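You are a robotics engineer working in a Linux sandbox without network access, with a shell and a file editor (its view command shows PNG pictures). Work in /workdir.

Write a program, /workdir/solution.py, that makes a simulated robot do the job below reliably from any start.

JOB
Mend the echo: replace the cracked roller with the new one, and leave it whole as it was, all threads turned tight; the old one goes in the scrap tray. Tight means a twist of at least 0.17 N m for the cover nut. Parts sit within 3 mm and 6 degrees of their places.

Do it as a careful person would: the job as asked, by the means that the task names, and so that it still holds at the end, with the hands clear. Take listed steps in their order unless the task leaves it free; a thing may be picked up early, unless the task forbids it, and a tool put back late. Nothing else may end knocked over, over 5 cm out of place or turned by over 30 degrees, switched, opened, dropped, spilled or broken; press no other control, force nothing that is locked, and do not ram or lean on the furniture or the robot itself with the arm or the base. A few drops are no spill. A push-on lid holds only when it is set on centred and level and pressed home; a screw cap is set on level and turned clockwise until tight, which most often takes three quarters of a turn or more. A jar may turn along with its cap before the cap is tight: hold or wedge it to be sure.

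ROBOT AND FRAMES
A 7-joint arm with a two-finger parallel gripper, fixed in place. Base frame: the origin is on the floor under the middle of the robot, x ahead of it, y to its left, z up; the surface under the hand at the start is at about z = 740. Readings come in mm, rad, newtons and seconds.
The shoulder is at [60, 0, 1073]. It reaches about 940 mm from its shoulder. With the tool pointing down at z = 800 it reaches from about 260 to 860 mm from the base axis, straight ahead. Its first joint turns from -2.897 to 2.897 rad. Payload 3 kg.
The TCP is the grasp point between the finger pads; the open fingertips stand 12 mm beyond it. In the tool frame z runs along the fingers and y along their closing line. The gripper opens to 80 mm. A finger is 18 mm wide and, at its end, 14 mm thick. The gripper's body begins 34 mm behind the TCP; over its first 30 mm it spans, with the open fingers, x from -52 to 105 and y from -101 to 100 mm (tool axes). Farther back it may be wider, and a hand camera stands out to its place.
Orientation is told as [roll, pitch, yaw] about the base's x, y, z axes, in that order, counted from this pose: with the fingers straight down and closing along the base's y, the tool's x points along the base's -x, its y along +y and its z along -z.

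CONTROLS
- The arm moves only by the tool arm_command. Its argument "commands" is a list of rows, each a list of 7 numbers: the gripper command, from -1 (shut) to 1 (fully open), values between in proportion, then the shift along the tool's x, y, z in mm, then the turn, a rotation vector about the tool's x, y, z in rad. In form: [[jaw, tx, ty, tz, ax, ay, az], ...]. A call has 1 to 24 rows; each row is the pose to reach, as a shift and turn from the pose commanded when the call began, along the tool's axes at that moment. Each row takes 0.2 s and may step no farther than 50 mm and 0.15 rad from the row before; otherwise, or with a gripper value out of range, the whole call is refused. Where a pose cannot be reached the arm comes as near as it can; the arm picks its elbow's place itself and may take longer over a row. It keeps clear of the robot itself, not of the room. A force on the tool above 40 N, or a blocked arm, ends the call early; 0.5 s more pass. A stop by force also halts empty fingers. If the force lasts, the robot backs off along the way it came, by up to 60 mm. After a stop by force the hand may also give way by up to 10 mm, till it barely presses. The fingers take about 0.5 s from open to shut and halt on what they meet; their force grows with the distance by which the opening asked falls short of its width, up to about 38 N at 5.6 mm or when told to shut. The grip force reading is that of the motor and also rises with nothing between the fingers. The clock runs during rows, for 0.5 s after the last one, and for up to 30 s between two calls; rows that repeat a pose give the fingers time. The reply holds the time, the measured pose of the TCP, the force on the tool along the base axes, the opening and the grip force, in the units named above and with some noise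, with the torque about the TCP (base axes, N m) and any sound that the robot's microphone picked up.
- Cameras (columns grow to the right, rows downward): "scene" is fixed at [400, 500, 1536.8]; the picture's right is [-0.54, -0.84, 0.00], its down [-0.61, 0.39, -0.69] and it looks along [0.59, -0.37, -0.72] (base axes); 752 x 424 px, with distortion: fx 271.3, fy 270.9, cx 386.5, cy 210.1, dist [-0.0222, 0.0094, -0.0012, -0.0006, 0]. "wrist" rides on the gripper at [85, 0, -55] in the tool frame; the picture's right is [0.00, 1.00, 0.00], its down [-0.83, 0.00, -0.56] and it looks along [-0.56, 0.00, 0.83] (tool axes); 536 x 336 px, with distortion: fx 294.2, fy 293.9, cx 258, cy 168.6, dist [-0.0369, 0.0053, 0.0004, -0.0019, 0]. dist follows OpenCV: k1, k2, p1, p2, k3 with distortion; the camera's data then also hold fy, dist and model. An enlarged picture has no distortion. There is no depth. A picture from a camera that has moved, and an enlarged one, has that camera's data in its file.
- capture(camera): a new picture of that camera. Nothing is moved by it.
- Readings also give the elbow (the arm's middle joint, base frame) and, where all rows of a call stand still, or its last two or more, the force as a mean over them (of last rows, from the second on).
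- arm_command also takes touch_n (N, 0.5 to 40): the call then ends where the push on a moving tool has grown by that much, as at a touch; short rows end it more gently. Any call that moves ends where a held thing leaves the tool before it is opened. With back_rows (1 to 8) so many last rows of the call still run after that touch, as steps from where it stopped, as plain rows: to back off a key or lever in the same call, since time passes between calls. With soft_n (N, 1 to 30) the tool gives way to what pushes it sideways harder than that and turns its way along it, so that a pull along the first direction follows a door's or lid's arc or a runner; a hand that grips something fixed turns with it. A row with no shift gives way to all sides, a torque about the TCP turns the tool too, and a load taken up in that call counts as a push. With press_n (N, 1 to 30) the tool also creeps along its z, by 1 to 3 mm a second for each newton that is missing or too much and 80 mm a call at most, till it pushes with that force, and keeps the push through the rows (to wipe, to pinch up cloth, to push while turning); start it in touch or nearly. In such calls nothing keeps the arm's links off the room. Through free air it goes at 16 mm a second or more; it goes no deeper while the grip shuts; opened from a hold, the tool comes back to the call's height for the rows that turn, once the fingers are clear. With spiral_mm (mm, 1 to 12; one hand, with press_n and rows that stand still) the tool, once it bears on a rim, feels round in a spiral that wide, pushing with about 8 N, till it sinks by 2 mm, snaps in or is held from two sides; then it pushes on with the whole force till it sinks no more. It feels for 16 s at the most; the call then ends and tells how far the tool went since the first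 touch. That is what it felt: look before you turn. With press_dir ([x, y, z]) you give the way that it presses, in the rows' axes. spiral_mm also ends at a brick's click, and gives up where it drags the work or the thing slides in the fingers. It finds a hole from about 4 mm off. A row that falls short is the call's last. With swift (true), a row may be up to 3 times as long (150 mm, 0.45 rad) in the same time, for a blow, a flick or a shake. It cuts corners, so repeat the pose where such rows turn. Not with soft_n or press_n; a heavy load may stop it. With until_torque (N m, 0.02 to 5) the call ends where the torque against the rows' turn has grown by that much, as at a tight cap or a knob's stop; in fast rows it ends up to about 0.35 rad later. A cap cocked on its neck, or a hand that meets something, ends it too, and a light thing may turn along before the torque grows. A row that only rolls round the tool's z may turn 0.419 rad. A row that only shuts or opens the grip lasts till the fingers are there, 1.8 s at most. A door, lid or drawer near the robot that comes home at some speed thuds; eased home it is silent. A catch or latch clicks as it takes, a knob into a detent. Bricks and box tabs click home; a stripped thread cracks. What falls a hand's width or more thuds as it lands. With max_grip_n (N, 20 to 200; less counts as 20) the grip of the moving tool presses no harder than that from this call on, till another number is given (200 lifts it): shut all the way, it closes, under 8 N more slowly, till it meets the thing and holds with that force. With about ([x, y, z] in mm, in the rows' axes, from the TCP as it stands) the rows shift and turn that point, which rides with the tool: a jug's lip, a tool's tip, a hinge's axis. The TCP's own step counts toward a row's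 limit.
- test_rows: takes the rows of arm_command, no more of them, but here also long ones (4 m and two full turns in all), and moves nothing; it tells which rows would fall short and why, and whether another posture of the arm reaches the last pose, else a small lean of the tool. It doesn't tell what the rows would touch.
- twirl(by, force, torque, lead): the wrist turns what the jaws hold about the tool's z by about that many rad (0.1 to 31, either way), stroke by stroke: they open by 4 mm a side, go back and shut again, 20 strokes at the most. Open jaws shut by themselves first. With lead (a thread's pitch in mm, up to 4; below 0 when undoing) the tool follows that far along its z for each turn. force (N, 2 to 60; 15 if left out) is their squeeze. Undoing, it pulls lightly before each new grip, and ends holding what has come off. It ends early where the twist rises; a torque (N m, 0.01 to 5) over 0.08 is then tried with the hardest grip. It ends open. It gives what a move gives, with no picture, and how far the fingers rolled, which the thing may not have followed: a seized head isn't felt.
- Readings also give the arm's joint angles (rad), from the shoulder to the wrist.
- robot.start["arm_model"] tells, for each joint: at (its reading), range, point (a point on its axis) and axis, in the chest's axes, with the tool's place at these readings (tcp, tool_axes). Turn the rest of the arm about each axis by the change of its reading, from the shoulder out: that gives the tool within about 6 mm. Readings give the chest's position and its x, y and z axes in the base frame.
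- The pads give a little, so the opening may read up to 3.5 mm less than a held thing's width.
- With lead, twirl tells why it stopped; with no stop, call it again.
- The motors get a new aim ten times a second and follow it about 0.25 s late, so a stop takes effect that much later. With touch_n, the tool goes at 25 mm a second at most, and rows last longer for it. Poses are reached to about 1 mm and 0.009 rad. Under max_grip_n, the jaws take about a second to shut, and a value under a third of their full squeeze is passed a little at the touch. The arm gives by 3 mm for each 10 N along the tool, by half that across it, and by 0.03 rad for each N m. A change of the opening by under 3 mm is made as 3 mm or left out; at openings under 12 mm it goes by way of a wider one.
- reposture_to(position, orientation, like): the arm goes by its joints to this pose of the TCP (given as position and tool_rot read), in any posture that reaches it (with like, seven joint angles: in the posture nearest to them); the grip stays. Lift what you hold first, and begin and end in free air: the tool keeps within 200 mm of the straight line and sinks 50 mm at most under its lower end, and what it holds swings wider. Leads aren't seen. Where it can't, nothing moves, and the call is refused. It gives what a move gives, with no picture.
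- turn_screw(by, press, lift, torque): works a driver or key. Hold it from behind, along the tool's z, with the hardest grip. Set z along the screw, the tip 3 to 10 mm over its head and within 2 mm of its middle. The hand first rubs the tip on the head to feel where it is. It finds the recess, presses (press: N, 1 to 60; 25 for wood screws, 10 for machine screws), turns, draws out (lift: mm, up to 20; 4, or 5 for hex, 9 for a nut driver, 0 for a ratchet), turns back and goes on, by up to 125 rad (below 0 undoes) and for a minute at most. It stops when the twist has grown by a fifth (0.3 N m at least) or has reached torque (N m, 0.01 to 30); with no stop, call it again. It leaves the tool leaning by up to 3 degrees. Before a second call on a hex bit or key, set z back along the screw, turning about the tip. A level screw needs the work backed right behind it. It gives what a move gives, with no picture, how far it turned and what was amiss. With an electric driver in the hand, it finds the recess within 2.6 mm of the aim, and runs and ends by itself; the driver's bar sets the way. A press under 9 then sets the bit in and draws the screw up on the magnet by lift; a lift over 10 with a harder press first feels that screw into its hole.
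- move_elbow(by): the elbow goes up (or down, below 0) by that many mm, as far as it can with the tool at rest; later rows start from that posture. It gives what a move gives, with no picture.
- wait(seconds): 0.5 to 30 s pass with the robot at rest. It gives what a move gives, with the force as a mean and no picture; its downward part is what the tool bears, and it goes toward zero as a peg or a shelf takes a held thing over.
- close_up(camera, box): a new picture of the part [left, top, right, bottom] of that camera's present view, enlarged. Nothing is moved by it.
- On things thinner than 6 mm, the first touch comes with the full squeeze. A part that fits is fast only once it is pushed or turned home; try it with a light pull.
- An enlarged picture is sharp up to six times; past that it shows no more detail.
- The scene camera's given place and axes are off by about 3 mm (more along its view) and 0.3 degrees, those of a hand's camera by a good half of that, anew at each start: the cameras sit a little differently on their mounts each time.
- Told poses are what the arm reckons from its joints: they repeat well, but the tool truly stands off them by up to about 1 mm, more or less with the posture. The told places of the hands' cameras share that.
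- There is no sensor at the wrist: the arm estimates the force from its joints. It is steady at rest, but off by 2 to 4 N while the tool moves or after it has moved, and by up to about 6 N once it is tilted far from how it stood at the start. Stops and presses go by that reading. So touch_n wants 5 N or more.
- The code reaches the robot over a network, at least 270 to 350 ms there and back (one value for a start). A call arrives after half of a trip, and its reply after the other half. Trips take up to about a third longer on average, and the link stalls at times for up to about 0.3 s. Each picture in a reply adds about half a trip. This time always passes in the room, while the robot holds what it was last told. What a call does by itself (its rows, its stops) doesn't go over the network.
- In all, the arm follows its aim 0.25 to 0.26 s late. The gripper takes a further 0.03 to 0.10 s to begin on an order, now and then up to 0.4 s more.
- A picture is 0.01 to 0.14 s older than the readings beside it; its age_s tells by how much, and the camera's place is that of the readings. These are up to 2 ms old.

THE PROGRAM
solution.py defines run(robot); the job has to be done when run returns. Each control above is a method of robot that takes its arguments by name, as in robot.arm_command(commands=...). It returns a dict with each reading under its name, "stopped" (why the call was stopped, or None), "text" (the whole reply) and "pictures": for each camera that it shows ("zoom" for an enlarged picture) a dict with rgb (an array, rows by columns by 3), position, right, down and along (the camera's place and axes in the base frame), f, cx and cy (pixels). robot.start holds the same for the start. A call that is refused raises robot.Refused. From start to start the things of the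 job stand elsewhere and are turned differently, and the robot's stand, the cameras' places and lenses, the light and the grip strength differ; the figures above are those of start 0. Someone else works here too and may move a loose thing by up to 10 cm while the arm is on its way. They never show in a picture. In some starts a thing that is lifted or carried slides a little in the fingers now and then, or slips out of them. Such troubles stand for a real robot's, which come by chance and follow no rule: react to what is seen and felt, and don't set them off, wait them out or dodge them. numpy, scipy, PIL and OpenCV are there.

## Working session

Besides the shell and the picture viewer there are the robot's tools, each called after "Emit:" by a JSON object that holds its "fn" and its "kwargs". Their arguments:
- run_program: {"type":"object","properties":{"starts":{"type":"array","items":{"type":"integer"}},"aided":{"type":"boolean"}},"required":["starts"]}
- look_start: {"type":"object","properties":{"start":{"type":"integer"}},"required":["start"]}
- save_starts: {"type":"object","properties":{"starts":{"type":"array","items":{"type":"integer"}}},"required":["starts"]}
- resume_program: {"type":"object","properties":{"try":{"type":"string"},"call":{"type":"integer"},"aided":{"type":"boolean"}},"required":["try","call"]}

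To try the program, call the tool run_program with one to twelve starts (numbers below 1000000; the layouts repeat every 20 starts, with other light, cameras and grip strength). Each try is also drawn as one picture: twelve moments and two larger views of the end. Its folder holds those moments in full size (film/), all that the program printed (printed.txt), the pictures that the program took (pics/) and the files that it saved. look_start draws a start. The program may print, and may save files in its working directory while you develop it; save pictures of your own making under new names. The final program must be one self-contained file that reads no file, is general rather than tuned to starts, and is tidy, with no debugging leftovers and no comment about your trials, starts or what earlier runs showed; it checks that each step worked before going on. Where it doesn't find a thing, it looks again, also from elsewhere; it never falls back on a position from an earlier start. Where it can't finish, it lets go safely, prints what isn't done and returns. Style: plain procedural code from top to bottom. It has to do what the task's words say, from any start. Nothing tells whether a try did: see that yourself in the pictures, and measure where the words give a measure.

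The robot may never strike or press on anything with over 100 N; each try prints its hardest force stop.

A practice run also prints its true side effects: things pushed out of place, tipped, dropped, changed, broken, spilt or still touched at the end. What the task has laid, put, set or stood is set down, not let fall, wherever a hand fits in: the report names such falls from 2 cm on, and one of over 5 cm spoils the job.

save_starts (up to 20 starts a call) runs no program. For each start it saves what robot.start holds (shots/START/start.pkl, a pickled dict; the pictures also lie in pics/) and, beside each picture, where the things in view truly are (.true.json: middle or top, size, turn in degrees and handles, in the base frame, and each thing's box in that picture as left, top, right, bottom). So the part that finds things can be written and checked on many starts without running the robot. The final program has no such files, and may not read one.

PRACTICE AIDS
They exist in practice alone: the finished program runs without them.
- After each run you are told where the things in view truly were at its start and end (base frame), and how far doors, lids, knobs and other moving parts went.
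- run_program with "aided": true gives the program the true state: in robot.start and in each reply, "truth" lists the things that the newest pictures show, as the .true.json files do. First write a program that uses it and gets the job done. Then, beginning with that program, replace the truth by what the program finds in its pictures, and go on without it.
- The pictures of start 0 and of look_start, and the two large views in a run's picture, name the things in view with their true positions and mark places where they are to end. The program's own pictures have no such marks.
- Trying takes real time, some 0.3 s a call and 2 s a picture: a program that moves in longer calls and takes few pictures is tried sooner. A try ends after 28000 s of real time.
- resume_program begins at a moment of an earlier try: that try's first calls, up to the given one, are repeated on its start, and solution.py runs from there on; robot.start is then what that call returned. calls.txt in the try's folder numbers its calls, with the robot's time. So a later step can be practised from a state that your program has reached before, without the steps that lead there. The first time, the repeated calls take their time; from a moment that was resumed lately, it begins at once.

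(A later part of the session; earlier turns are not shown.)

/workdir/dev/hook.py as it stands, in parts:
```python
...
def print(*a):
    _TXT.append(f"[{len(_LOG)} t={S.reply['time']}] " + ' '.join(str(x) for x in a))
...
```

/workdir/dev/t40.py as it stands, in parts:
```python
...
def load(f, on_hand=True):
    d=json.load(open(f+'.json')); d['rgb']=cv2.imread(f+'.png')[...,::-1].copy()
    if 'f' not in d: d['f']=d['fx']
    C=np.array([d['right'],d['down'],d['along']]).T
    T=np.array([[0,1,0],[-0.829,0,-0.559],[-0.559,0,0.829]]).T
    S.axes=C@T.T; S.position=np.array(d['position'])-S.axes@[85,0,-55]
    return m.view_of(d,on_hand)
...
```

```bash
cd /workdir && cat src/e_*.py src/f_*.py
```

```text
# ---------------------------------------------------------------- the arm

def read(reply):
    S.reply, S.opening = reply, reply['gripper_width']
    S.position, S.angles = np.array(reply['position'], float), np.array(reply['tool_rot'], float)
    S.axes = euler_axes(S.angles) @ FINGERS_DOWN


def jaw_for(opening):
    return float(np.clip(opening / 40 - 1, -1, 1))


def note_hold(item, width):
    S.held, S.held_width = item, width
    S.held_middle, S.held_axes = (item.middle - S.position) @ S.axes * [1, 0, 1], S.axes.T @ item.axes


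def note_release():
    item, S.held = S.held, None
    item.middle, item.axes = S.position + S.axes @ S.held_middle, S.axes @ S.held_axes
    return item


def send(rows, **options):
    """Run rows and tell whether they ran to their end. Raises Setback if the held part is gone."""
    read(S.robot.arm_command(commands=np.array(rows, float).tolist(), **options))
    S.jaw, S.stopped = rows[-1][0], S.reply['stopped'] or ''
    S.heard += S.reply.get('heard') or ''
    if S.held is not None and (S.opening < S.held_width - 4 or 'left the tool' in S.stopped):
        item = note_release()
        item.lost = True
        raise Setback(f'the {item.name} slipped out of the fingers')
    return not S.stopped and 'out of reach' not in S.reply['text']


def set_grip(opening, **options):
    return send([[jaw_for(opening), 0, 0, 0, 0, 0, 0]], **options)


def line_to(target, yaw, pitch, step):
    """Poses from the present one to a target, turning the way that the wrist allows; yaw None keeps the turn."""
    start, end = np.r_[S.position, S.angles], np.r_[target, S.angles]
    if yaw is not None:
        turn = wrist_turn(yaw, target) - wrist_turn(start[5], start) + wrap(azimuth(target) - azimuth(start))
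        end[3:] = 0.0, pitch, start[5] + turn
    count = max(np.linalg.norm((end - start)[:3]) / step, np.linalg.norm((end - start)[3:]) / 0.13)
    return np.linspace(start, end, int(count) + 2)


def follow(poses, opening=None, **options):
    """Go through poses, each a position and three angles. Tells whether the hand got to the last."""
    jaw = S.jaw if opening is None else jaw_for(opening)
    for some in np.array_split(poses, (len(poses) + 21) // 22):
        turns = Rotation.from_matrix(S.axes.T @ euler_axes(some[:, 3:]) @ FINGERS_DOWN).as_rotvec()
        if not send([[jaw, *(pose[:3] - S.position) @ S.axes, *turn] for pose, turn in zip(some, turns)], **options):
            return False
    return True


def move(target, yaw=None, pitch=0.0, opening=None, step=40.0, **options):
    return follow(line_to(target, yaw, pitch, step)[1:], opening, **options)


def rise(z, **options):
    return move(at_height(S.position, z), **options)


def mind_elbow():
    """Bring the elbow back over the arm if it has wandered aside, which would take the first joint to its stop."""
    twist, side = abs(S.reply['joint angles'][2]), azimuth(S.position)
    with suppress(S.robot.Refused):
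        if twist > 1.5:
            move(at_height(SHOULDER + 470 * heading(side)[:2], 1090.0), side)
            if S.position[2] > 1070:
                read(S.robot.reposture_to(position=S.position.tolist(), orientation=S.angles.tolist(),
                                          like=[float(side), 0.0, 0.0, 2.1, 0.0, 1.0, 0.0]))
        elif twist > 0.6:
            read(S.robot.move_elbow(by=300))


def travel(target, yaw, pitch=0.0, opening=None):
    """Take the empty hand up, over and down to a pose."""
    z = max(TRAVEL_Z + 70 * max(abs(pitch), abs(S.angles[1])), target[2])
    if S.position[2] > z - 25 or rise(z):
        mind_elbow()
        if move(at_height(target, z), yaw, pitch, opening) and target[2] < z - 0.5:
            move(target, yaw, pitch)


def carry(target, yaw, pitch):
    """Bring the held part over a target, low over whatever lies on the way. A long turn is made at the lower end."""
    poses = line_to(at_height(target, S.position[2]), yaw, pitch, 22.0)
    index, way = np.arange(len(poses)), poses[-1, :2] - poses[0, :2]
    shares = np.minimum(index / (int(np.linalg.norm(way) / 22) + 1), 1)
    poses[:, :2] = poses[0, :2] + np.outer(shares if target[2] < S.position[2] else 1 - shares[::-1], way)
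    ground = widened(np.maximum(height_map(), S.strangers), 8)
    slack = (0, 0, 10 if S.held.part is COVER else 0)
    load = np.vstack([S.held_middle + slack + surface_of(S.held.part, 6.0) @ S.held_axes.T,
                      finger_points(S.opening), HAND_BODY])
    needed = np.array([11 - headroom(ground, at_height(pose, 0.0), load @ (euler_axes(pose[3:]) @ FINGERS_DOWN).T)
                       for pose in poses])
    needed[[0, -1]] = np.maximum(needed[[0, -1]], (S.position[2], target[2]))
    poses[:, 2] = (needed - 24 * np.maximum(abs(index[:, None] - index) - 1, 0)).max(1)
    if not follow(np.vstack([line_to(poses[0, :3], None, 0.0, 16.0)[1:], poses])):
        raise Setback(f'the hand was stopped on its way with the {S.held.name}')


def look():
    return view_of(S.robot.capture(camera='wrist')['pictures']['wrist'])


def look_closely(point, zoom):
    """An enlarged picture round a point."""
    known = S.first_view
    middle = project(known, known.position + known.axes @ S.axes.T @ (point - S.position))
    size = np.array(known.grey.shape[::-1])
    corner = np.clip(middle - size / zoom / 2, 0, size - size / zoom)
    box = [int(value) for value in (*corner, *(corner + size / zoom))]
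    return view_of(S.robot.close_up(camera='wrist', box=box)['pictures']['zoom'])


def look_at(point, yaw, height, closely=False, opening=80.0):
    """Bring the camera's axis onto a point, with the TCP so much higher, and take a picture."""
    travel(point + height * UP - (0.675 * height - 48) * heading(yaw), yaw, 0.0, opening)
    return look_closely(point, (height + 55) / 52) if closely else look()


def is_hidden(point, yaw):
    """Whether the echo hides a spot on the table from a hand that faces this way."""
    return point[2] < DECK_Z and behind_echo(point + 300 * UP - 200 * heading(yaw), at_height(point, TABLE_Z))


def view_yaws(point):
    """Tool yaws for looking at a point from up to four sides, those first from which the echo does not hide it."""
    near, far = azimuth(point) + np.array([(0.8, -0.7), (2.3, -1.6)])
    hands = {yaw: point - 65 * heading(yaw) + HAND_BULK @ tool_axes(yaw).T for yaw in far}
    yaws = [*near, *(yaw for yaw in far if map_value(S.clutter_depth, hands[yaw]).max() < 125)]
    return sorted(yaws, key=lambda yaw: is_hidden(point, yaw))


# ---------------------------------------------------------------- finding the echo, the tray and the new roller

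def survey(angle, reach=490.0):
    angle = np.clip(angle, -1.4, 1.9)
    travel(at_height(SHOULDER + reach * heading(angle)[:2], 1070.0), angle, 0.33, 80.0)
    return look()


def sweep(middle):
    return [survey(middle + side) for side in (-0.4, 0.0, 0.4)]


def find_echo(scene):
    """Find the echo, measure it and the hand camera's mounting, and return the views from high up."""
    hint = azimuth(deck_candidates([scene, S.first_view], 1)[0])
    for middle in (hint, 0.4, 1.3, -0.6):
        views = sweep(middle)
        pose, share = find_deck(views)
        if share < 0.8:
            guess = deck_candidates(views, 1)[0]
            views.append(survey(azimuth(guess), np.clip(reach_of(guess) - 60, 380, 600)))
            pose, share = find_deck(views)
        if share > 0.72:
            break
    else:
        raise Unfinished('the echo was not found')
    if abs(wrap(azimuth(pose) - middle)) > 0.25:
        views += sweep(azimuth(pose))
    for yaw, z, back in ((face_front(views, pose)[2] + np.pi / 2, 980, 50), (azimuth(pose) + 2.35, 910, 50),
                         (azimuth(pose) + 0.8, 910, 40), (azimuth(pose) - 0.8, 910, 50)):
        travel(at_height(pose, z) - back * heading(yaw), yaw)
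        views.append(look())
    S.echo = face_front(views[-4:], pose)
    S.cover_side = min((0.0, np.pi), key=lambda side: abs(wrist_turn(S.echo[2] + side, S.echo) - 0.6))
    if calibrate(views) < 0.55:
        raise Unfinished('the echo could not be measured')
    return views[:-3]


def check_echo(view):
    """Measure the echo anew in a view from nearby."""
    pose, share, _ = fit_edges([view], deck_outline, S.echo, (2, 2, 0.02), (8, 4, 2))
    if share < 0.4:
        rough, rough_share = find_deck([view])
        rough[2] = S.echo[2] + wrap(2 * (rough[2] - S.echo[2])) / 2
        if rough_share > 0.6:
            pose, share, _ = fit_edges([view], deck_outline, rough, (2, 2, 0.02), (8, 4, 2))
    if share > 0.4:
        S.echo = pose


def look_over_echo():
    middle = on_echo((0, 0), DECK_Z)
    check_echo(look_at(middle, view_yaws(middle)[0], 190))


def map_room(views):
    """Map the table and find the tray. Returns the middle of the new roller."""
    for more in ((), ((0.8, 490), (-0.8, 490)), ((-0.4, 380), (0.4, 380), (0.4, 600), (-0.4, 600))):
        views = views + [survey(azimuth(S.echo) + side, reach) for side, reach in more]
        map_table(views)
        trays = [tray for tray in map(find_tray, views) if tray]
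        middles = square_grid(S.echo, 600, 2.5, TABLE_Z + ROLLER.height / 2).reshape(-1, 3)
        middles = middles[map_value(S.on_table, middles) & (map_value(S.room, middles) < 1)
                          & (echo_distance(middles) > 10)]
        upright = np.broadcast_to(np.eye(3), (len(middles), 3, 3))
        scores = np.max([pose_scores([view], ROLLER, middles, upright, 1.9) for view in views], axis=0)
        if trays and scores.max() > 0.6:
            S.tray = max(trays, key=lambda tray: (tray.whole, tray.area)).pose
            return middles[np.argmax(scores)]
    raise Unfinished('the new roller or the scrap tray was not found')


def check_tray():
    """Measure the tray anew from above."""
    for yaw in view_yaws(at_height(S.tray, TABLE_Z)):
        tray = find_tray(look_at(at_height(S.tray, TABLE_Z), yaw, 200))
        if tray:
            S.tray = tray.pose
            if tray.whole:
                return
    raise Setback('the scrap tray was not seen')


# ---------------------------------------------------------------- finding a part

def resting_poses(item, around, half, step):
    """Middles and axes of the ways in which a part can lie within half (mm) of a point."""
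    part, ground = item.part, height_map(but=item)
    if part is COVER:
        yaws = yaw_of(item.axes) + np.arange(-half, half + 1, step) / 110
        choices = [euler_axes([(0, pitch, yaw) for pitch in np.linspace(-0.6, 0.6, 13)]) for yaw in yaws]
    else:
        ground = -widened(-ground, 4)
        yaws = np.arange(0, 2 * np.pi, np.pi / (12 if half < 30 else 6))
        choices = [euler_axes([(0, eighths * np.pi / 4, yaw)]) for eighths in range(3 if part is ROLLER else 5)
                   for yaw in (yaws if eighths % 4 else [0])]
    spots, skin = square_grid(around, half, step, 0.0).reshape(-1, 3), surface_of(part, part.radius / 2)
    middles, axes = [], []
    for tips in choices:
        heights = np.array([-headroom(ground, spots, skin @ tip.T) for tip in tips])
        middles.append(spots + heights.min(0)[:, None] * UP)
        axes.append(tips[heights.argmin(0)])
    for z in np.linspace(part.seat, part.tip, 4)[:3]:
        if echo_offset(around, item.place) < 1.4 * half:
            middles.append([on_echo(item.place, z)])
            axes.append([seated_axes()])
    return np.vstack(middles), np.vstack(axes)


def is_leaning(part, axes):
    return part is not COVER and 0.3 < abs(axes[2, 2]) < 0.95


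def likeliest(views, item, around, half, step, count):
    """The resting poses that the views confirm best, as scores, middles and axes, all well apart."""
    middles, axes = resting_poses(item, around, half, step)
    scores = pose_scores(views, item.part, middles, axes, 0.65 * step)
    scores *= 1 - 0.002 * np.minimum(np.linalg.norm((middles - item.middle)[:, :2], axis=-1), 120)
    scores[(reach_of(middles) > 830) | ~map_value(S.on_table, middles)] = 0
    for other in S.items:
        if other is not item and not other.lost and COVER not in (other.part, item.part):
            scores[np.linalg.norm(middles - other.middle, axis=-1) < 11] = 0
    poses = []
    for _ in range(count):
        best = np.argmax(scores)
        poses.append((scores[best], middles[best], axes[best]))
        alike = (axes[:, :, 2] @ axes[best, :, 2] > 0.8) | (half > 30)
        scores[alike & (np.linalg.norm(middles - middles[best], axis=-1) < min(20, half / 2))] = 0
    return poses


def sliding(part, axes, reach):
    """The freedom of a part that keeps its height and its tilt."""
    turn = 0.05 if part is COVER else 0.3 * (abs(axes[2, 2]) < 0.97)
    return freedom_of(reach * np.eye(3)[:2], [turn * UP] if turn else [])


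def is_other_roller(views, item, middle, axes):
    """Whether a roller is plainly not the one sought: the old one is brown where the new one is black."""
    points = middle + 0.85 * surface_of(ROLLER, 2.0)[None] @ axes.T
    colours = np.log(np.hstack([sample(view.rgb, project(view, points)) for view in views]) + 5.0)
    redness = np.median(colours[..., 0] - colours[..., 1])
    return redness < 0.22 if item.worn else redness > 0.42


def best_pose(views, item):
    """The score, middle and axes of the pose near a part's last one that close views confirm best."""
    part = item.part

    def slid(middle, axes, bonus=0.0):
        score, *pose = fit_pose(views, part, middle, axes, sliding(part, axes, 3), 0.7)
        return (score + bonus - 0.07 * is_leaning(part, axes), *pose)

    fits = [slid(item.middle, item.axes, 0.05 * (not item.lost))]
    if fits[0][0] > 0.7 and not item.lost and part is not COVER:
        return fits[0]
    fits += [slid(middle, axes) for _, middle, axes in likeliest(views, item, item.middle, 16, 2.0, 5)]
    for _, middle, axes in sorted(fits, key=lambda fit: -fit[0])[:2]:
        turns = axes.T * [[0.4], [0.1], [0.04]] if part is COVER else 0.5 * axes.T[:2]
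        for over in (1, -1) if part in (NUT, CAP) else (1,):
            score, *pose = fit_pose(views, part, middle, axes * (1, over, over), freedom_of(5 * np.eye(3), turns), 0.7)
            fits.append((score - 0.07, *pose))
    return max(fits, key=lambda fit: fit[0])


def locate(item):
    """Look at a part from two sides, or from all if in doubt, and note how it lies. Tells whether it is there."""
    part, point, views = item.part, item.middle, []
    height = max(TRAVEL_Z - point[2], 150 if part is COVER else 75)
    for yaws in np.split(np.array(view_yaws(point)), [2]):
        views += [look_at(point, yaw, height, part is not COVER) for yaw in yaws]
        score, middle, axes = best_pose(views, item)
        needed = LEAST_SCORE + max(0.055 * (len(views) - 2), 0.03 * (len(misses_near(item, middle)) - 1))
        if not 0.6 * LEAST_SCORE < score < needed:
            break
    if score < needed or (part is ROLLER and is_other_roller(views, item, middle, axes)):
        return False
    item.middle, item.axes, item.lost = middle, axes, False
    return True


def search(item):
    """Look for a part round where it was last, and then farther off."""
    last, axes, item.lost = item.middle, item.axes, True
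    for offset in [np.zeros(3)] + [200 * heading(azimuth(last) + k * np.pi / 3) for k in (3, 2, 4, 1, 5, 0)]:
        around = at_height(last + offset, map_value(widened(height_map(), 30), last + offset).clip(0, DECK_Z))
        if not (map_value(S.on_table, around) and 300 < reach_of(around) < 820):
            continue
        views = [look_at(around, yaw, 170) for yaw in view_yaws(around)]
        if echo_distance(around) < 0:
            check_echo(views[0])
        item.middle, item.axes = last, axes
        guesses = likeliest(views, item, around, 120, 4.0 if item.part is COVER else 3.0, 5)
        for score, item.middle, item.axes in guesses:
            if score > 0.6 * LEAST_SCORE and locate(item):
                return
    item.middle, item.axes = last, axes
    raise Missing(f'the {item.name} was not found')


def find(item):
    """Note how a part lies now. If it seems a little off its pin, it may be the echo that has shifted."""
    if item.lost or not locate(item):
        search(item)
    if 2 < echo_offset(item.middle, item.place) < 14:
        look_over_echo()


def inspect_held():
    """Measure how the held part sits between the fingers. A shift along the line of sight is the least sure."""
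    part, (x, y, z) = S.held.part, S.axes.T
    middle, axes = S.position + S.axes @ S.held_middle, S.axes @ S.held_axes
    if part is COVER:
        view, freedom = look(), freedom_of([3 * y, 12 * x, 20 * z], [0.15 * y])
    else:
        view, freedom = look_closely(middle, 3), freedom_of([3 * y, 7 * x, 7 * z], [0.3 * y])
    score, seen_middle, seen_axes = fit_pose([view], part, middle, axes, freedom, 0.4)
    step = np.r_[(seen_middle - middle) @ S.axes, Rotation.from_matrix(seen_axes @ axes.T).as_rotvec() @ S.axes]
    step[1] = 0.0
    sight = np.r_[unit((middle - eye_of(view)) @ S.axes), 0, 0, 0]
    across = step - (step @ sight) * sight
    if score > (0.2 if part is COVER else 0.4):
        has_slid = np.linalg.norm(across * [1, 1, 1, 20, 20, 20]) > 1.5 or abs(step @ sight) > 5
        S.held_middle, S.held_axes = nudged(S.held_middle, S.held_axes, step if has_slid else across / 2)
```

```bash
cd /workdir && cat src/g_*.py
```

```text
# ---------------------------------------------------------------- where a part is

def on_pin(item):
    """Whether a part sits on its stud or spindle, at whatever height."""
    turned = item.part is COVER and abs(np.sin(yaw_of(item.axes) - S.echo[2])) > 0.04
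    return (echo_offset(item.middle, item.place) < 5 and not turned
            and item.middle[2] < item.part.tip and abs(item.axes[2, 2]) > 0.97)


def is_fitted(item):
    return item.fast and not item.lost and on_pin(item) and abs(item.middle[2] - item.part.seat) < 3


def is_off(item):
    """Whether a nut is off its stud and off the cover."""
    return not on_pin(item) and item.middle[2] < COVER.seat


def is_aside(item):
    """Whether a part waits on its spot on the deck or lies on the table."""
    if item.spot and echo_offset(item.middle, item.spot) < 8:
        return item.axes[2, 2] > 0.97
    return echo_distance(item.middle + surface_of(item.part, 6.0) @ item.axes.T, knobs=0).min() > -3


def is_hemmed_in(item):
    """Whether a loose part lies on the deck with no room round it for the fingers."""
    return not on_pin(item) and item.middle[2] > DECK_Z and choose_grasp(item).cost >= RULED_OUT


def in_tray(item):
    inside = (item.middle - at_height(S.tray, TABLE_Z)) @ turn_z(S.tray[2])
    return abs(inside[:2]).max() < 42 and inside[2] < 24


def is_scrapped(item):
    check_tray()
    return in_tray(item)


# ---------------------------------------------------------------- taking and setting down

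def lower_round(tcp, yaw, pitch, slack=7.0):
    """Bring the open fingers down round a part; they may stop so much higher."""
    move(tcp + 20 * UP, yaw, pitch, touch_n=10)
    move(tcp, yaw, pitch, step=2.5, touch_n=8)
    if np.linalg.norm((S.position - tcp) / (4, 4, slack)) > 1:
        raise Setback('the fingers met something on their way down')


def aim_at(item, yaw, height, opening):
    """Take a last look from over a part and note its exact place. One found twice in a place may just be hidden."""
    part = item.part
    view = look_at(item.middle, yaw, height, part is not COVER, opening)
    score, middle, axes = fit_pose([view], part, item.middle, item.axes, sliding(part, item.axes, 4), 0.5)
    if on_pin(item):
        check_echo(view if part is COVER else look())
        item.middle = on_echo(item.place, item.middle[2])
    elif not is_hidden(item.middle, yaw):
        if score >= 0.7 * LEAST_SCORE:
            item.middle, item.axes = middle, axes
        elif len(misses_near(item, item.middle)) < 2:
            raise Setback(f'the {item.name} is not where it was')


def align_held():
    """The pads have turned the held part till its sides lie along them."""
    if S.held_width == S.held.part.width:
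        up = unit(S.held_axes[:, 2] * [1, 0, 1])
        S.held_axes = np.stack([np.cross((0, 1, 0), up), (0, 1, 0), up], -1)


def pressing(force):
    return dict(press_n=force, press_dir=(-UP @ S.axes).tolist())


def drag(item, way):
    """Slide a part into the open with the fingertips on its top."""
    item.misses.append((item.middle, way.yaw, way.pitch))
    travel(way.tcp + 120 * UP, way.yaw, way.pitch, way.opening)
    if move(way.tcp + 10 * UP, way.yaw, way.pitch, touch_n=10):
        move(way.tcp - 5 * UP, way.yaw, way.pitch, touch_n=6)
        move(S.position + way.shift, step=8, **pressing(7))
    rise(TRAVEL_Z)
    start, item.middle = item.middle, item.middle + way.shift
    if not locate(item):
        item.middle = start


def grasp(item):
    grip, old_yaw = choose_grasp(item), yaw_of(item.axes)
    if grip.cost >= RULED_OUT and item.middle[2] < TABLE_Z + 17:
        way = choose_drag(item)
        if way.cost < RULED_OUT:
            drag(item, way)
            raise Setback(f'there was no room to take the {item.name}')
    item.misses.append((item.middle, grip.yaw, grip.pitch))
    aim_at(item, grip.yaw, 160 if grip.pitch else 130 if item.part is COVER else 72, grip.opening)
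    tcp, yaw = item.middle + grip.offset, grip.yaw + wrap(yaw_of(item.axes) - old_yaw)
    if grip.pitch:
        travel(tcp + 120 * UP, yaw, grip.pitch)
    else:
        move(tcp + 60 * UP, yaw)
    lower_round(tcp, yaw, grip.pitch, 7 + max(0, item.part.grip - grip.offset[2]))
    send([[jaw, 0, 0, 0, 0, 0, 0] for jaw in (jaw_for(grip.span - 2), -1)], max_grip_n=item.part.squeeze)
    if not grip.width - 3 < S.opening < grip.span + 3:
        raise Setback(f'the fingers missed the {item.name}')
    item.misses.clear()
    note_hold(item, grip.width)
    align_held()
    if not rise(S.position[2] + 15, step=6, touch_n=35 if item.part is CAP else 12):
        note_release()
        raise Setback(f'the {item.name} does not come loose')


def let_go():
    note_release()
    set_grip(S.opening + 10)
    rise(max(TRAVEL_Z, S.position[2] + 40))


def set_down(tcp, yaw, pitch):
    """Lower the held part till it stands, and let go."""
    item = S.held
    carry(tcp + 10 * UP, yaw, pitch)
    if move(tcp + 7 * UP, yaw, pitch, touch_n=7):
        move(tcp - 6 * UP * (abs(pitch) < 0.3), yaw, pitch, step=1.5, touch_n=6)
    floor = tcp[2] + (S.axes @ S.held_middle)[2]
    let_go()
    item.middle[2] = floor


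def level_pitch():
    """The tool's pitch at which the held part is upright, or None if it is held too askew for that."""
    pitch = levelling_pitch(S.held.part, S.held_axes)
    if abs(pitch) > 0.15 or S.held_width != S.held.part.width:
        return None
    return pitch if abs(pitch) > 0.03 else 0.0


def set_aside():
    """Stand the held part on its spot on the deck, or on the table, as upright as the hand can."""
    item, pitch = S.held, level_pitch()
    if item.spot and pitch is not None and map_value(widened(height_map(), 16), on_echo(item.spot, 0.0)) < 813:
        yaw = S.echo[2] + np.pi / 2
        return set_down(resting_tcps(on_echo(item.spot, 0.0), DECK_Z, yaw, pitch), yaw, pitch)
    cost, *pose = table_place()
    if cost >= RULED_OUT:
        raise Unfinished(f'there is no room on the table for the {item.name}')
    return set_down(*pose)


def scrap():
    set_down(*tray_place()[1:])


# ---------------------------------------------------------------- the nuts

def nut_tcp(item):
    return at_height(item.middle, NUT.seat + 5 * (1 - min(item.strokes / THREAD_STROKES, 1)) + NUT.grip)


def first_yaw(item, sense):
    """The tool's yaw at which a stroke begins; sense 1 tightens."""
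    return azimuth(on_echo(item.place, 0.0)) + 0.3 + sense * np.pi / 2


def stroke(sense, sink=0.0, **options):
    """Shut the fingers on a nut and turn it half a turn."""
    turns = [[-1, 0, 0, sink, 0, 0, sense * np.pi * k / 8] for k in (1, 2, 3, 4, 5, 6, 7, 8, 8)]
    shutting = [[jaw_for(NUT.width - 2), 0, 0, 0, 0, 0, 0], [-1, 0, 0, sink, 0, 0, 0]]
    done = send(shutting + turns, max_grip_n=NUT.squeeze, **options)
    if done and abs(S.opening - NUT.width) > 3:
        raise Setback('the fingers missed the cover nut')
    return done


def swing_back(item, sense):
    """Let go of the nut, which has drawn the hand towards its axis, and turn back to the start of a stroke."""
    if echo_offset(S.position, item.place) > 6:
        raise Setback('the cover nut is not on its stud')
    item.middle = at_height((item.middle + S.position) / 2, item.middle[2])
    jaw, tcp, yaw = jaw_for(NUT.width + 9), nut_tcp(item), first_yaw(item, sense)
    turn = wrist_turn(S.angles[2], tcp) - wrist_turn(yaw, tcp)
    send([[jaw, 0, 0, 0, 0, 0, angle] for angle in np.linspace(0, turn, int(abs(turn) / 0.4) + 2)])
    move(tcp, yaw)


def unscrew(item):
    """Turn a nut till a light pull lifts it off its stud."""
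    yaw = first_yaw(item, -1)
    aim_at(item, yaw, 72, NUT.width + 10)
    lower_round(nut_tcp(item), yaw, 0.0)
    for _ in range(2 * THREAD_STROKES):
        if stroke(-1):
            item.strokes = max(item.strokes - 1, 0)
            item.middle = nut_tcp(item) - NUT.grip * UP
            if item.strokes == 0:
                note_hold(item, NUT.width)
                if rise(S.position[2] + 5, touch_n=7):
                    return
                S.held = None
        swing_back(item, -1)
    raise Setback('the cover nut does not come off')


def tighten(item):
    """Run a nut down till its twist has stopped the hand three times, then as far on as the grip can turn it."""
    stops, is_tight = 0, False
    for _ in range(3 * THREAD_STROKES):
        start = S.angles[2]
        if item.strokes < THREAD_STROKES:
            item.strokes += stroke(1, sink=1.0 * (item.strokes < 2))
        elif stops == 3:
            is_tight = stroke(1)
        elif not stroke(1, until_torque=0.22):
            stops += 'torque' in S.stopped and abs(wrap(start - S.angles[2])) < 1.4
        swing_back(item, 1)
        if is_tight:
            return
    raise Setback('the cover nut does not get tight')


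# ---------------------------------------------------------------- fitting a part

def fitting_yaw(item):
    if item.part is COVER:
        return yaw_of(seated_axes())
    return first_yaw(item, 1) if item.part is NUT else S.echo[2] + np.pi / 2


def tcp_over_pin(item, z, pitch):
    return on_echo(item.place, z) - tool_axes(fitting_yaw(item), pitch) @ S.held_middle


def slide_on(item, pitch):
    """Lower the held part over its pin, feeling for it where needed. Tells whether it went all the way."""
    part, yaw = item.part, fitting_yaw(item)
    end = tcp_over_pin(item, part.seat + 5 * (part is NUT), pitch)
    for z in (part.tip + 7, part.tip + 3):
        move(tcp_over_pin(item, z, pitch), yaw, pitch, touch_n=8)
    S.heard = ''
    if move(end + 4 * UP, yaw, pitch, touch_n=6):
        move(end - 4 * UP, yaw, pitch, step=1.5, touch_n=6)
    if S.position[2] > end[2] + 2 and part is not CAP:
        send([[-1, 0, 0, 0, 0, 0, 0]] * 10, **pressing(8))
    if S.position[2] > end[2] + 2 or part is CAP:
        send([[-1, 0, 0, 0, 0, 0, 0]] * 4, spiral_mm=4, **pressing(12 if part is CAP else 8))
    off = S.position - end
    return np.linalg.norm(off[:2]) < 5 and -4.5 < off[2] < 2.5 and (part is not CAP or 'snap' in S.heard)


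def fit():
    """Put the held part in its place on the echo; one that is held askew is first stood on the table."""
    item = S.held
    for _ in range(3):
        pitch = level_pitch()
        if pitch is None:
            break
        carry(tcp_over_pin(item, item.part.tip + 10, pitch), fitting_yaw(item), pitch)
        if item.part is not COVER:
            check_echo(look())
        inspect_held()
        pitch = level_pitch()
        if pitch is not None and slide_on(item, pitch):
            if item.part is NUT:
                note_release().middle = on_echo(item.place, NUT.seat)
                tighten(item)
                rise(TRAVEL_Z)
            else:
                let_go()
            item.middle, item.axes, item.fast = on_echo(item.place, item.part.seat), seated_axes(), True
            return
    set_aside()


# ---------------------------------------------------------------- the job

def back_off():
    """Get the hand clear after a setback, standing down what it still holds."""
    if S.held is not None:
        set_aside()
    else:
        set_grip(min(S.opening + 10, 80))
        rise(max(TRAVEL_Z, S.position[2]))


def take_stock():
    """After a setback, see how the echo and its cover stand now."""
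    look_over_echo()
    for item in S.items:
        if item.part is COVER:
            find(item)


def bring(item, is_done, put):
    """Take a part and put it somewhere, over and over, till it is seen to be there."""
    troubled = False
    for _ in range(16):
        try:
            if troubled:
                troubled = False
                back_off()
                take_stock()
            find(item)
            if is_done(item):
                return
            item.fast = False
            if item.part is NUT and on_pin(item):
                unscrew(item)
            else:
                grasp(item)
            put()
        except (Setback, S.robot.Refused) as reason:
            print(f'Trying again: {reason}')
            troubled = True
    raise Unfinished(f'the {item.name} could not be put in its place')


def take_cover_off(cover, nuts):
    for nut in nuts:
        try:
            bring(nut, is_off, set_aside)
        except Missing:
            if nut.fast:
                raise
            print('A cover nut is out of sight; it may lie under the cover.')
    for item in (cover, *nuts):
        if item.lost or not is_aside(item):
            bring(item, is_aside, set_aside)


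def put_cover_on(cover, nuts):
    """Fit the cover and its nuts. Begin anew if the cover leaves its place, or hides or hems in a dropped nut."""
    for _ in range(3):
        bring(cover, is_fitted, fit)
        for nut in nuts:
            with suppress(Missing):
                bring(nut, lambda item: is_fitted(item) or not is_fitted(cover) or is_hemmed_in(item), fit)
            if not is_fitted(nut):
                break
        find(cover)
        if all(map(is_fitted, (cover, *nuts))):
            return
        take_cover_off(cover, nuts)
    raise Unfinished('the head cover does not stay in its place')


def mend():
    views = find_echo(view_of(S.robot.start['pictures']['scene'], on_hand=False))
    new_middle = map_room(views)
    nuts = [new_item('cover nut', NUT, stud, spot) for stud, spot in zip(STUDS, NUT_SPOTS)]
    cover = new_item('head cover', COVER, COVER_MIDDLE)
    cap = new_item('roller cap', CAP, SPINDLE, CAP_SPOT)
    old = new_item('cracked roller', ROLLER, SPINDLE, worn=True)
    new = new_item('new roller', ROLLER, SPINDLE)
    new.middle = new_middle
    S.items = [*nuts, cover, cap, old, new]
    map_strangers()
    take_cover_off(cover, nuts)
    bring(cap, is_aside, set_aside)
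    bring(old, is_scrapped, scrap)
    bring(new, is_fitted, fit)
    bring(cap, is_fitted, fit)
    put_cover_on(cover, nuts)
    bring(old, is_scrapped, scrap)


def withdraw():
    """Stand down whatever is still held, in the tray if nowhere else, and take the hand clear."""
    for put in (set_aside, set_aside, scrap):
        if S.held is not None:
            with suppress(Setback, Unfinished, S.robot.Refused):
                put()
    with suppress(Setback, Unfinished, S.robot.Refused):
        back_off()
        rise(1000.0)


def run(robot):
    S.robot, S.items, S.held, S.mount, S.heard = robot, [], None, np.zeros(6), ''
    read(robot.start)
    S.jaw, S.first_view = jaw_for(S.opening), view_of(robot.start['pictures']['wrist'])
    try:
        mend()
        print('The new roller is in, the echo is closed and the cracked roller is in the scrap tray.')
    except Exception as reason:
        undone = [item.name for item in S.items if not (in_tray if item.worn else is_fitted)(item)]
        print(f'Not done: {reason}. Not in place:', ', '.join(undone) if S.items else 'both rollers')
    withdraw()
```

```bash
cd /workdir && ls runs/050_start71 | head; python3 - <<'E'
import pickle
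L=pickle.load(open('runs/050_start71/log.pkl','rb'))
print(type(L),len(L))
for i in range(154,166):
    e=L[i]
    print(i, str(e)[:900].replace('\n',' | '))
    print()
E
python3 - <<'E'
import pickle
s=pickle.load(open('/workdir/shots/400/start.pkl','rb'))
print(s['arm_model'])
E
```

```text
calls.txt
film
film.png
log.pkl
log.txt
pics
printed.txt
solution.py
<class 'dict'> 2
{'at': [0.12113, -0.2721, 0.02985, 2.39826, 0.0096, 1.01473, 0.14521], 'range': [[-2.86234, 2.86234], [-1.72788, 1.72788], [-2.86234, 2.86234], [0.10472, 3.03687], [-2.86234, 2.86234], [-0.57596, 3.12414], [-3.64774, 2.07694]], 'point': [[60.0, 0.0, 0.0], [60.0, 0.0, 0.0], [-24.3, -10.3, 304.4], [54.3, 1.8, 326.5], [420.0, 55.9, 194.1], [420.0, 55.9, 194.1], [507.2, 68.7, 87.1]], 'axis': [[0.0, 0.0, 1.0], [-0.1208, 0.9927, 0.0], [-0.2667, -0.0324, 0.9632], [-0.1493, 0.9888, -0.008], [0.8407, 0.1227, -0.5274], [-0.1443, 0.9895, 0.0001], [0.0004, 0.0002, -1.0]], 'slides': [False, False, False, False, False, False, False], 'tcp': [507.2, 68.7, -12.9], 'tool_axes': [[-1.0, 0.0005, -0.0004], [0.0005, 1.0, 0.0002], [0.0004, 0.0002, -1.0]]}Traceback (most recent call last):
  File "<stdin>", line 5, in <module>
KeyError: 154
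```

```bash
cd /workdir && python3 - <<'E'
import pickle
L=pickle.load(open('runs/050_start71/log.pkl','rb'))
print({k:(type(v),len(v)) for k,v in L.items()})
for k,v in L.items():
    if isinstance(v,list) and len(v)>166:
        for i in range(156,166):
            e=v[i]
            s=str(e)
            print(i, s[:200], '...', s[-1100:].replace('\n',' | '))
            print()
E
```

```text
{'log': (<class 'list'>, 203), 'start': (<class 'dict'>, 15)}
156 {'name': 'arm_command', 'kw': {'commands': [[0.5, -0.6142117808767381, 0.34545809664325927, 8.302523260669398, 1.6611833205145104e-05, 0.0039999770038777575, 0.008305905528014126]]}, 'reply': {'stoppe ... 104e-05, 0.0039999770038777575, 0.008305905528014126]]}, 'reply': {'stopped': None, 'text': "time: 410.4\nposition: [377.4, 161.5, 892.1]\ntool_rot: [0.005, 0.001, 0.831]\nwrist_force: [-2.0, 1.2, 0.8]\nmoment: [-0.12, -0.23, 0.22]\ngripper_width: 59.7\ngrasp_force: 0.1\njoint angles: [0.363, -0.209, 0.119, 2.859, 0.063, 0.496, -0.407]\nelbow: [70.0, 14.0, 1399.1]\njoints allow a turn about the tool's z of: [2.618, -4.014]\nchest position: [-0.0, -0.0, 1073.1]\nchest axes: [[1.0, 0.0, 0.0], [0.0, 1.0, 0.0], [0.0, 0.0, 1.0]]", 'time': 410.4, 'position': [377.4, 161.5, 892.1], 'tool_rot': [0.005, 0.001, 0.831], 'wrist_force': [-2.0, 1.2, 0.8], 'moment': [-0.12, -0.23, 0.22], 'gripper_width': 59.7, 'grasp_force': 0.1, 'joint angles': [0.363, -0.209, 0.119, 2.859, 0.063, 0.496, -0.407], 'elbow': [70.0, 14.0, 1399.1], "joints allow a turn about the tool's z of": [2.618, -4.014], 'chest position': [-0.0, -0.0, 1073.1], 'chest axes': [[1.0, 0.0, 0.0], [0.0, 1.0, 0.0], [0.0, 0.0, 1.0]], 'pictures': {}}, 'stack': ['mend', '_mend', 'bring', 'grasp', 'drag', 'travel', 'move', 'follow', 'send']}

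157 {'name': 'arm_command', 'kw': {'commands': [[0.5, 0.18990618642588994, -0.4231543168584333, 36.69855122442344, 0.0016676925748074195, -0.000328199780952282, -0.001232739049280975], [0.5, 0.37981237285 ... 5, -0.0009907615725177718, -0.0036965753935501505]], 'touch_n': 10}, 'reply': {'stopped': None, 'text': "time: 415.6\nposition: [377.9, 160.3, 782.1]\ntool_rot: [0.0, -0.002, 0.832]\nwrist_force: [-1.9, -0.7, -0.4]\nmoment: [-0.1, -0.16, 0.1]\ngripper_width: 59.7\ngrasp_force: 0.1\njoint angles: [0.386, 0.22, 0.052, 2.827, -0.108, 0.093, -0.288]\nelbow: [196.9, 60.0, 1363.0]\njoints allow a turn about the tool's z of: [3.316, -4.189]\nchest position: [-0.0, -0.0, 1073.1]\nchest axes: [[1.0, 0.0, 0.0], [0.0, 1.0, 0.0], [0.0, 0.0, 1.0]]", 'time': 415.6, 'position': [377.9, 160.3, 782.1], 'tool_rot': [0.0, -0.002, 0.832], 'wrist_force': [-1.9, -0.7, -0.4], 'moment': [-0.1, -0.16, 0.1], 'gripper_width': 59.7, 'grasp_force': 0.1, 'joint angles': [0.386, 0.22, 0.052, 2.827, -0.108, 0.093, -0.288], 'elbow': [196.9, 60.0, 1363.0], "joints allow a turn about the tool's z of": [3.316, -4.189], 'chest position': [-0.0, -0.0, 1073.1], 'chest axes': [[1.0, 0.0, 0.0], [0.0, 1.0, 0.0], [0.0, 0.0, 1.0]], 'pictures': {}}, 'stack': ['mend', '_mend', 'bring', 'grasp', 'drag', 'move', 'follow', 'send']}

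158 {'name': 'arm_command', 'kw': {'commands': [[0.5, 0.16030093081911545, 0.45942715184961325, 15.099709597761246, -2.6940833974019146e-06, 0.0019999987903188006, -0.002694082499374186]], 'touch_n': 6},  ... , 2.819, -0.124, 0.059, -0.283]\nelbow: [207.1, 65.2, 1357.0]\njoints allow a turn about the tool's z of: [3.316, -4.189]\nchest position: [0.1, -0.0, 1073.1]\nchest axes: [[1.0, 0.0, -0.0001], [0.0, 1.0, 0.0], [0.0001, 0.0, 1.0]]\nstopped in row 1: the force on the tool changed by as much as was asked; the commanded pose now lies on the row's line, as far along as the tool got", 'time': 417.2, 'position': [376.9, 159.7, 771.8], 'tool_rot': [0.0, -0.002, 0.84], 'wrist_force': [-2.3, -1.6, 2.0], 'moment': [-0.26, -0.1, 0.05], 'gripper_width': 59.7, 'grasp_force': 0.0, 'joint angles': [0.401, 0.262, 0.033, 2.819, -0.124, 0.059, -0.283], 'elbow': [207.1, 65.2, 1357.0], "joints allow a turn about the tool's z of": [3.316, -4.189], 'chest position': [0.1, -0.0, 1073.1], 'chest axes': [[1.0, 0.0, -0.0001], [0.0, 1.0, 0.0], [0.0001, 0.0, 1.0]], 'stopped in row 1': "the force on the tool changed by as much as was asked; the commanded pose now lies on the row's line, as far along as the tool got", 'pictures': {}}, 'stack': ['mend', '_mend', 'bring', 'grasp', 'drag', 'move', 'follow', 'send']}

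159 {'name': 'arm_command', 'kw': {'commands': [[0.5, 7.8051572386912005, -0.28156135519355296, -0.015610335291168342, 0.0, 0.0, 0.0], [0.5, 15.610314477382401, -0.5631227103871059, -0.031220670582336685, ... 019999986666669333, 0.0, 0.9999980000006665]}, 'reply': {'stopped': None, 'text': "time: 420.2\nposition: [328.6, 100.5, 771.8]\ntool_rot: [-0.002, -0.007, 0.841]\nwrist_force: [-1.3, 2.5, 8.4]\nmoment: [-0.15, 0.02, -0.03]\ngripper_width: 59.7\ngrasp_force: 0.1\njoint angles: [0.36, 0.195, -0.054, 3.014, -0.176, -0.075, -0.36]\nelbow: [194.9, 45.9, 1367.0]\njoints allow a turn about the tool's z of: [3.491, -4.189]\nchest position: [-0.1, -0.0, 1073.1]\nchest axes: [[1.0, 0.0, 0.0001], [0.0, 1.0, 0.0], [-0.0001, 0.0, 1.0]]", 'time': 420.2, 'position': [328.6, 100.5, 771.8], 'tool_rot': [-0.002, -0.007, 0.841], 'wrist_force': [-1.3, 2.5, 8.4], 'moment': [-0.15, 0.02, -0.03], 'gripper_width': 59.7, 'grasp_force': 0.1, 'joint angles': [0.36, 0.195, -0.054, 3.014, -0.176, -0.075, -0.36], 'elbow': [194.9, 45.9, 1367.0], "joints allow a turn about the tool's z of": [3.491, -4.189], 'chest position': [-0.1, -0.0, 1073.1], 'chest axes': [[1.0, 0.0, 0.0001], [0.0, 1.0, 0.0], [-0.0001, 0.0, 1.0]], 'pictures': {}}, 'stack': ['mend', '_mend', 'bring', 'grasp', 'drag', 'move', 'follow', 'send']}

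160 {'name': 'arm_command', 'kw': {'commands': [[0.5, -0.22434816781282194, -0.06409838682413474, -32.049150679798096, 0.0, 0.0, 0.0], [0.5, -0.44869633562564465, -0.1281967736482697, -64.0983013595963, 0 ...  angles: [-0.005, 0.066, 0.246, 3.035, -0.382, 0.044, -0.218]\nelbow: [160.9, 20.0, 1383.2]\nout of reach, approached as far as the arm can: row 1 (row 1: joint 4 at its end (1 is at the shoulder); short by 5.0 mm and 0.0 rad)\njoints allow a turn about the tool's z of: [2.269, -1.745]\nchest position: [-0.0, -0.0, 1073.1]\nchest axes: [[1.0, 0.0, 0.0], [0.0, 1.0, 0.0], [0.0, 0.0, 1.0]]", 'time': 421.4, 'position': [327.0, 100.3, 796.0], 'tool_rot': [-0.002, -0.002, 0.84], 'wrist_force': [-1.6, 0.5, 0.3], 'moment': [-0.17, -0.13, 0.11], 'gripper_width': 59.7, 'grasp_force': 0.1, 'joint angles': [-0.005, 0.066, 0.246, 3.035, -0.382, 0.044, -0.218], 'elbow': [160.9, 20.0, 1383.2], 'out of reach, approached as far as the arm can': 'row 1 (row 1: joint 4 at its end (1 is at the shoulder); short by 5.0 mm and 0.0 rad)', "joints allow a turn about the tool's z of": [2.269, -1.745], 'chest position': [-0.0, -0.0, 1073.1], 'chest axes': [[1.0, 0.0, 0.0], [0.0, 1.0, 0.0], [0.0, 0.0, 1.0]], 'pictures': {}}, 'stack': ['mend', '_mend', 'bring', 'grasp', 'drag', 'rise', 'move', 'follow', 'send']}

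161 {'name': 'arm_command', 'kw': {'commands': [[0.5, -0.06942662038223153, -0.06942648152903708, -34.71319448018517, 0.0, 0.0, 0.0], [0.5, -0.13885324076446282, -0.1388529630580739, -69.42638896037023, 0 ... 3.035, -0.408, 0.058, -0.202]\nelbow: [157.9, 15.0, 1384.0]\nout of reach, approached as far as the arm can: row 1 (row 1: joint 4 at its end (1 is at the shoulder); short by 32.0 mm and 0.0 rad)\njoints allow a turn about the tool's z of: [2.269, -0.873]\nchest position: [-0.0, -0.0, 1073.1]\nchest axes: [[1.0, 0.0, 0.0], [0.0, 1.0, 0.0], [0.0, 0.0, 1.0]]", 'time': 422.7, 'position': [327.4, 100.2, 798.6], 'tool_rot': [0.0, -0.002, 0.841], 'wrist_force': [-1.9, 0.8, -0.2], 'moment': [-0.23, -0.13, 0.03], 'gripper_width': 59.7, 'grasp_force': 0.1, 'joint angles': [-0.215, 0.058, 0.445, 3.035, -0.408, 0.058, -0.202], 'elbow': [157.9, 15.0, 1384.0], 'out of reach, approached as far as the arm can': 'row 1 (row 1: joint 4 at its end (1 is at the shoulder); short by 32.0 mm and 0.0 rad)', "joints allow a turn about the tool's z of": [2.269, -0.873], 'chest position': [-0.0, -0.0, 1073.1], 'chest axes': [[1.0, 0.0, 0.0], [0.0, 1.0, 0.0], [0.0, 0.0, 1.0]], 'pictures': {}}, 'stack': ['mend', '_mend', 'bring', 'grasp', 'drag', 'locate', 'look_at', 'travel', 'rise', 'move', 'follow', 'send']}

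162 {'name': 'capture', 'kw': {'camera': 'wrist'}, 'reply': {'stopped': None, 'text': 'taken', 'taken': '', 'pictures': {'wrist': {'position': array([270.2,  37.2, 853.1]), 'right': array([-0.7439,  0.668 ... ame': 'roller cap', 'part': None, 'place': (36.0, -25.0), 'spot': (4.0, 27.0), 'worn': False, 'lost': False, 'fast': True, 'middle': array([503.95232662, 187.14193958, 825.        ]), 'axes': array([[-0.74152908, -0.67092073,  0.        ], |        [ 0.67092073, -0.74152908,  0.        ], |        [ 0.        ,  0.        ,  1.        ]]), 'strokes': 12, 'misses': []}, {'name': 'cracked roller', 'part': None, 'place': (36.0, -25.0), 'spot': None, 'worn': True, 'lost': False, 'fast': True, 'middle': array([503.95232662, 187.14193958, 811.        ]), 'axes': array([[-0.74152908, -0.67092073,  0.        ], |        [ 0.67092073, -0.74152908,  0.        ], |        [ 0.        ,  0.        ,  1.        ]]), 'strokes': 12, 'misses': []}, {'name': 'new roller', 'part': None, 'place': (36.0, -25.0), 'spot': None, 'worn': False, 'lost': False, 'fast': True, 'middle': array([371.53029795, 404.8333128 , 747.        ]), 'axes': array([[-0.74152908, -0.67092073,  0.        ], |        [ 0.67092073, -0.74152908,  0.        ], |        [ 0.        ,  0.        ,  1.        ]]), 'strokes': 12, 'misses': []}]}}

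163 {'name': 'arm_command', 'kw': {'commands': [[0.5, -0.06769328820445353, -3.6696629531392735e-18, -33.846598973355924, 0.0, 0.0, 0.0], [0.5, -0.13538657640890683, -7.339325906278535e-18, -67.6931979467 ... 4]\nelbow: [153.9, 17.0, 1385.0]\nout of reach, approached as far as the arm can: row 1 (row 1: joint 4 at its end (1 is at the shoulder); short by 33.0 mm and 0.0 rad)\njoints allow a turn about the tool's z of: [2.269, -0.349]\nchest position: [0.1, -0.1, 1073.1]\nchest axes: [[1.0, 0.0, -0.0001], [0.0, 1.0, 0.0001], [0.0001, -0.0001, 1.0]]", 'time': 424.3, 'position': [327.3, 100.5, 800.0], 'tool_rot': [-0.005, 0.004, 0.838], 'wrist_force': [-1.6, 1.0, 0.0], 'moment': [-0.23, -0.02, -0.03], 'gripper_width': 59.7, 'grasp_force': 0.1, 'joint angles': [-0.218, 0.045, 0.461, 3.037, -0.394, 0.07, -0.204], 'elbow': [153.9, 17.0, 1385.0], 'out of reach, approached as far as the arm can': 'row 1 (row 1: joint 4 at its end (1 is at the shoulder); short by 33.0 mm and 0.0 rad)', "joints allow a turn about the tool's z of": [2.269, -0.349], 'chest position': [0.1, -0.1, 1073.1], 'chest axes': [[1.0, 0.0, -0.0001], [0.0, 1.0, 0.0001], [0.0001, -0.0001, 1.0]], 'pictures': {}}, 'stack': ['mend', '_mend', 'bring', 'grasp', 'drag', 'locate', 'look_at', 'travel', 'rise', 'move', 'follow', 'send']}

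164 {'name': 'capture', 'kw': {'camera': 'wrist'}, 'reply': {'stopped': None, 'text': 'taken', 'taken': '', 'pictures': {'wrist': {'position': array([270.2,  37.7, 855.4]), 'right': array([-0.7428,  0.669 ... ame': 'roller cap', 'part': None, 'place': (36.0, -25.0), 'spot': (4.0, 27.0), 'worn': False, 'lost': False, 'fast': True, 'middle': array([503.95232662, 187.14193958, 825.        ]), 'axes': array([[-0.74152908, -0.67092073,  0.        ], |        [ 0.67092073, -0.74152908,  0.        ], |        [ 0.        ,  0.        ,  1.        ]]), 'strokes': 12, 'misses': []}, {'name': 'cracked roller', 'part': None, 'place': (36.0, -25.0), 'spot': None, 'worn': True, 'lost': False, 'fast': True, 'middle': array([503.95232662, 187.14193958, 811.        ]), 'axes': array([[-0.74152908, -0.67092073,  0.        ], |        [ 0.67092073, -0.74152908,  0.        ], |        [ 0.        ,  0.        ,  1.        ]]), 'strokes': 12, 'misses': []}, {'name': 'new roller', 'part': None, 'place': (36.0, -25.0), 'spot': None, 'worn': False, 'lost': False, 'fast': True, 'middle': array([371.53029795, 404.8333128 , 747.        ]), 'axes': array([[-0.74152908, -0.67092073,  0.        ], |        [ 0.67092073, -0.74152908,  0.        ], |        [ 0.        ,  0.        ,  1.        ]]), 'strokes': 12, 'misses': []}]}}

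165 {'name': 'arm_command', 'kw': {'commands': [[0.7425000000000002, 0.0, 0.0, 0.0, 0.0, 0.0, 0.0]]}, 'reply': {'stopped': None, 'text': "time: 435.9\nposition: [327.3, 100.5, 799.9]\ntool_rot: [-0.005, 0 ... , 0.0]]}, 'reply': {'stopped': None, 'text': "time: 435.9\nposition: [327.3, 100.5, 799.9]\ntool_rot: [-0.005, 0.003, 0.84]\nwrist_force: [-1.8, 1.2, 0.1]\nmean force: [-1.8, 1.19, 0.08]\nmoment: [-0.25, -0.03, -0.03]\ngripper_width: 69.6\ngrasp_force: 0.0\njoint angles: [-0.22, 0.047, 0.461, 3.037, -0.396, 0.07, -0.204]\nelbow: [154.0, 16.1, 1384.9]\njoints allow a turn about the tool's z of: [2.269, -0.349]\nchest position: [-0.0, -0.0, 1073.1]\nchest axes: [[1.0, 0.0, 0.0], [0.0, 1.0, 0.0], [0.0, 0.0, 1.0]]", 'time': 435.9, 'position': [327.3, 100.5, 799.9], 'tool_rot': [-0.005, 0.003, 0.84], 'wrist_force': [-1.8, 1.2, 0.1], 'mean force': [-1.8, 1.19, 0.08], 'moment': [-0.25, -0.03, -0.03], 'gripper_width': 69.6, 'grasp_force': 0.0, 'joint angles': [-0.22, 0.047, 0.461, 3.037, -0.396, 0.07, -0.204], 'elbow': [154.0, 16.1, 1384.9], "joints allow a turn about the tool's z of": [2.269, -0.349], 'chest position': [-0.0, -0.0, 1073.1], 'chest axes': [[1.0, 0.0, 0.0], [0.0, 1.0, 0.0], [0.0, 0.0, 1.0]], 'pictures': {}}, 'stack': ['mend', '_mend', 'bring', 'back_off', 'set_grip', 'send']}
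```

```bash
cd /workdir && python3 - <<'E'
import json,glob,numpy as np,collections
R=collections.defaultdict(list)
for f in sorted(glob.glob('shots/4[01]?/**/*.true.json',recursive=True)):
    d=json.load(open(f))
    things=d if isinstance(d,list) else d.get('things',d)
    for t in things:
        p=t.get('middle') or t.get('top')
        if p: R[t['name']].append(round(float(np.hypot(p[0]-60,p[1]))))
for k,v in R.items(): print(k,min(v),max(v),len(v))
E
cat dev/sub.py; cat dev/cover_test2.py
```

```text
scrap tray 435 786 40
def sub(f,a,b):
    f='/workdir/'+f
    s=open(f).read(); assert s.count(a)==1,(f,a,s.count(a)); open(f,'w').write(s.replace(a,b))

# ======== cover drop test ========
_wrap('choose_drag', None, lambda r, b, item: (in_echo_frame(item.middle), round(r.cost), r.shift, round(wrist_turn(r.yaw, r.tcp), 2), r.pitch))
def _mend():
    global _DROP
    views = find_echo(view_of(S.robot.start['pictures']['scene'], on_hand=False))
    new_middle = map_room(views)
    nuts = [new_item('cover nut', NUT, stud, spot) for stud, spot in zip(STUDS, NUT_SPOTS)]
    cover = new_item('head cover', COVER, COVER_MIDDLE)
    cap = new_item('roller cap', CAP, SPINDLE, CAP_SPOT)
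    old = new_item('cracked roller', ROLLER, SPINDLE, worn=True)
    new = new_item('new roller', ROLLER, SPINDLE)
    new.middle = new_middle
    S.items = [*nuts, cover, cap, old, new]
    map_strangers()
    _DROP = 0
    for nut in nuts: bring(nut, is_off, set_aside)
    for k in range(2):
        print('=== round', k)
        find(cover); grasp(cover)
        spot = (_RNG.uniform(-40, 40), -90 - 25 - _RNG.uniform(3, 14)); yaw = yaw_of(seated_axes())
        maps = clearance_maps(cover)
        z = min(z for z in np.arange(770, 900, 5.0) if hand_cost(maps, on_echo(spot, z)[None], yaw, 0.0, 60) < 500 or z > 890)
        carry(on_echo(spot, z + 10), yaw, 0.0); move(on_echo(spot, z), yaw, 0.0)
        print('   INJECT', np.round(spot), z)
        note_release().lost = True
        set_grip(S.opening + 10); rise(TRAVEL_Z + 20)
        bring(cover, is_fitted, fit)
        print('=== done', k)
_MAXCALLS = 340
```

```bash
cd /workdir && ls shots/400 shots/400/*; f=$(ls shots/400/*/*scene*.true.json shots/400/*scene*.true.json 2>/dev/null | head -1); head -c 1800 $f
```

```text
shots/400/start.pkl

shots/400:
pics
start.pkl

shots/400/pics:
000_scene.json
000_scene.png
000_scene.true.json
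000_wrist.json
000_wrist.png
000_wrist.true.json
{"time_s": 0.0, "things": [{"name": "tape echo", "centre": [600.0, 324.0, 794.0], "size": [240.0, 171.0, 107.0], "yaw": -20.0, "tilt": 0, "foot_top_z": [740.0, 847.0], "box": [480, 238, 558, 288]}, {"name": "new roller", "centre": [575.0, 16.0, 747.0], "size": [31.0, 31.0, 14.0], "yaw": 74.0, "tilt": 0, "foot_top_z": [740.0, 754.0], "box": [533, 323, 547, 336]}, {"name": "head cover", "centre": [593.0, 305.0, 826.0], "size": [220.0, 50.0, 20.0], "yaw": -20.0, "tilt": 0, "foot_top_z": [816.0, 836.0], "box": [488, 240, 556, 262]}, {"name": "cover nut", "centre": [501.0, 338.0, 844.0], "size": [24.0, 24.0, 15.0], "yaw": -20.0, "tilt": 0, "foot_top_z": [836.0, 851.0], "box": [489, 236, 496, 243]}, {"name": "cover nut", "centre": [685.0, 272.0, 844.0], "size": [24.0, 24.0, 15.0], "yaw": -20.0, "tilt": 0, "foot_top_z": [836.0, 851.0], "box": [549, 249, 557, 255]}, {"name": "scrap tray", "top": [728.0, 113.0, 744.0], "size": [90.0, 90.0], "yaw": -87.0}, {"name": "scrap tray", "centre": [728.0, 113.0, 753.0], "size": [100.0, 100.0, 26.0], "yaw": -87.0, "tilt": 0, "foot_top_z": [740.0, 766.0], "box": [557, 293, 610, 323]}]}
```

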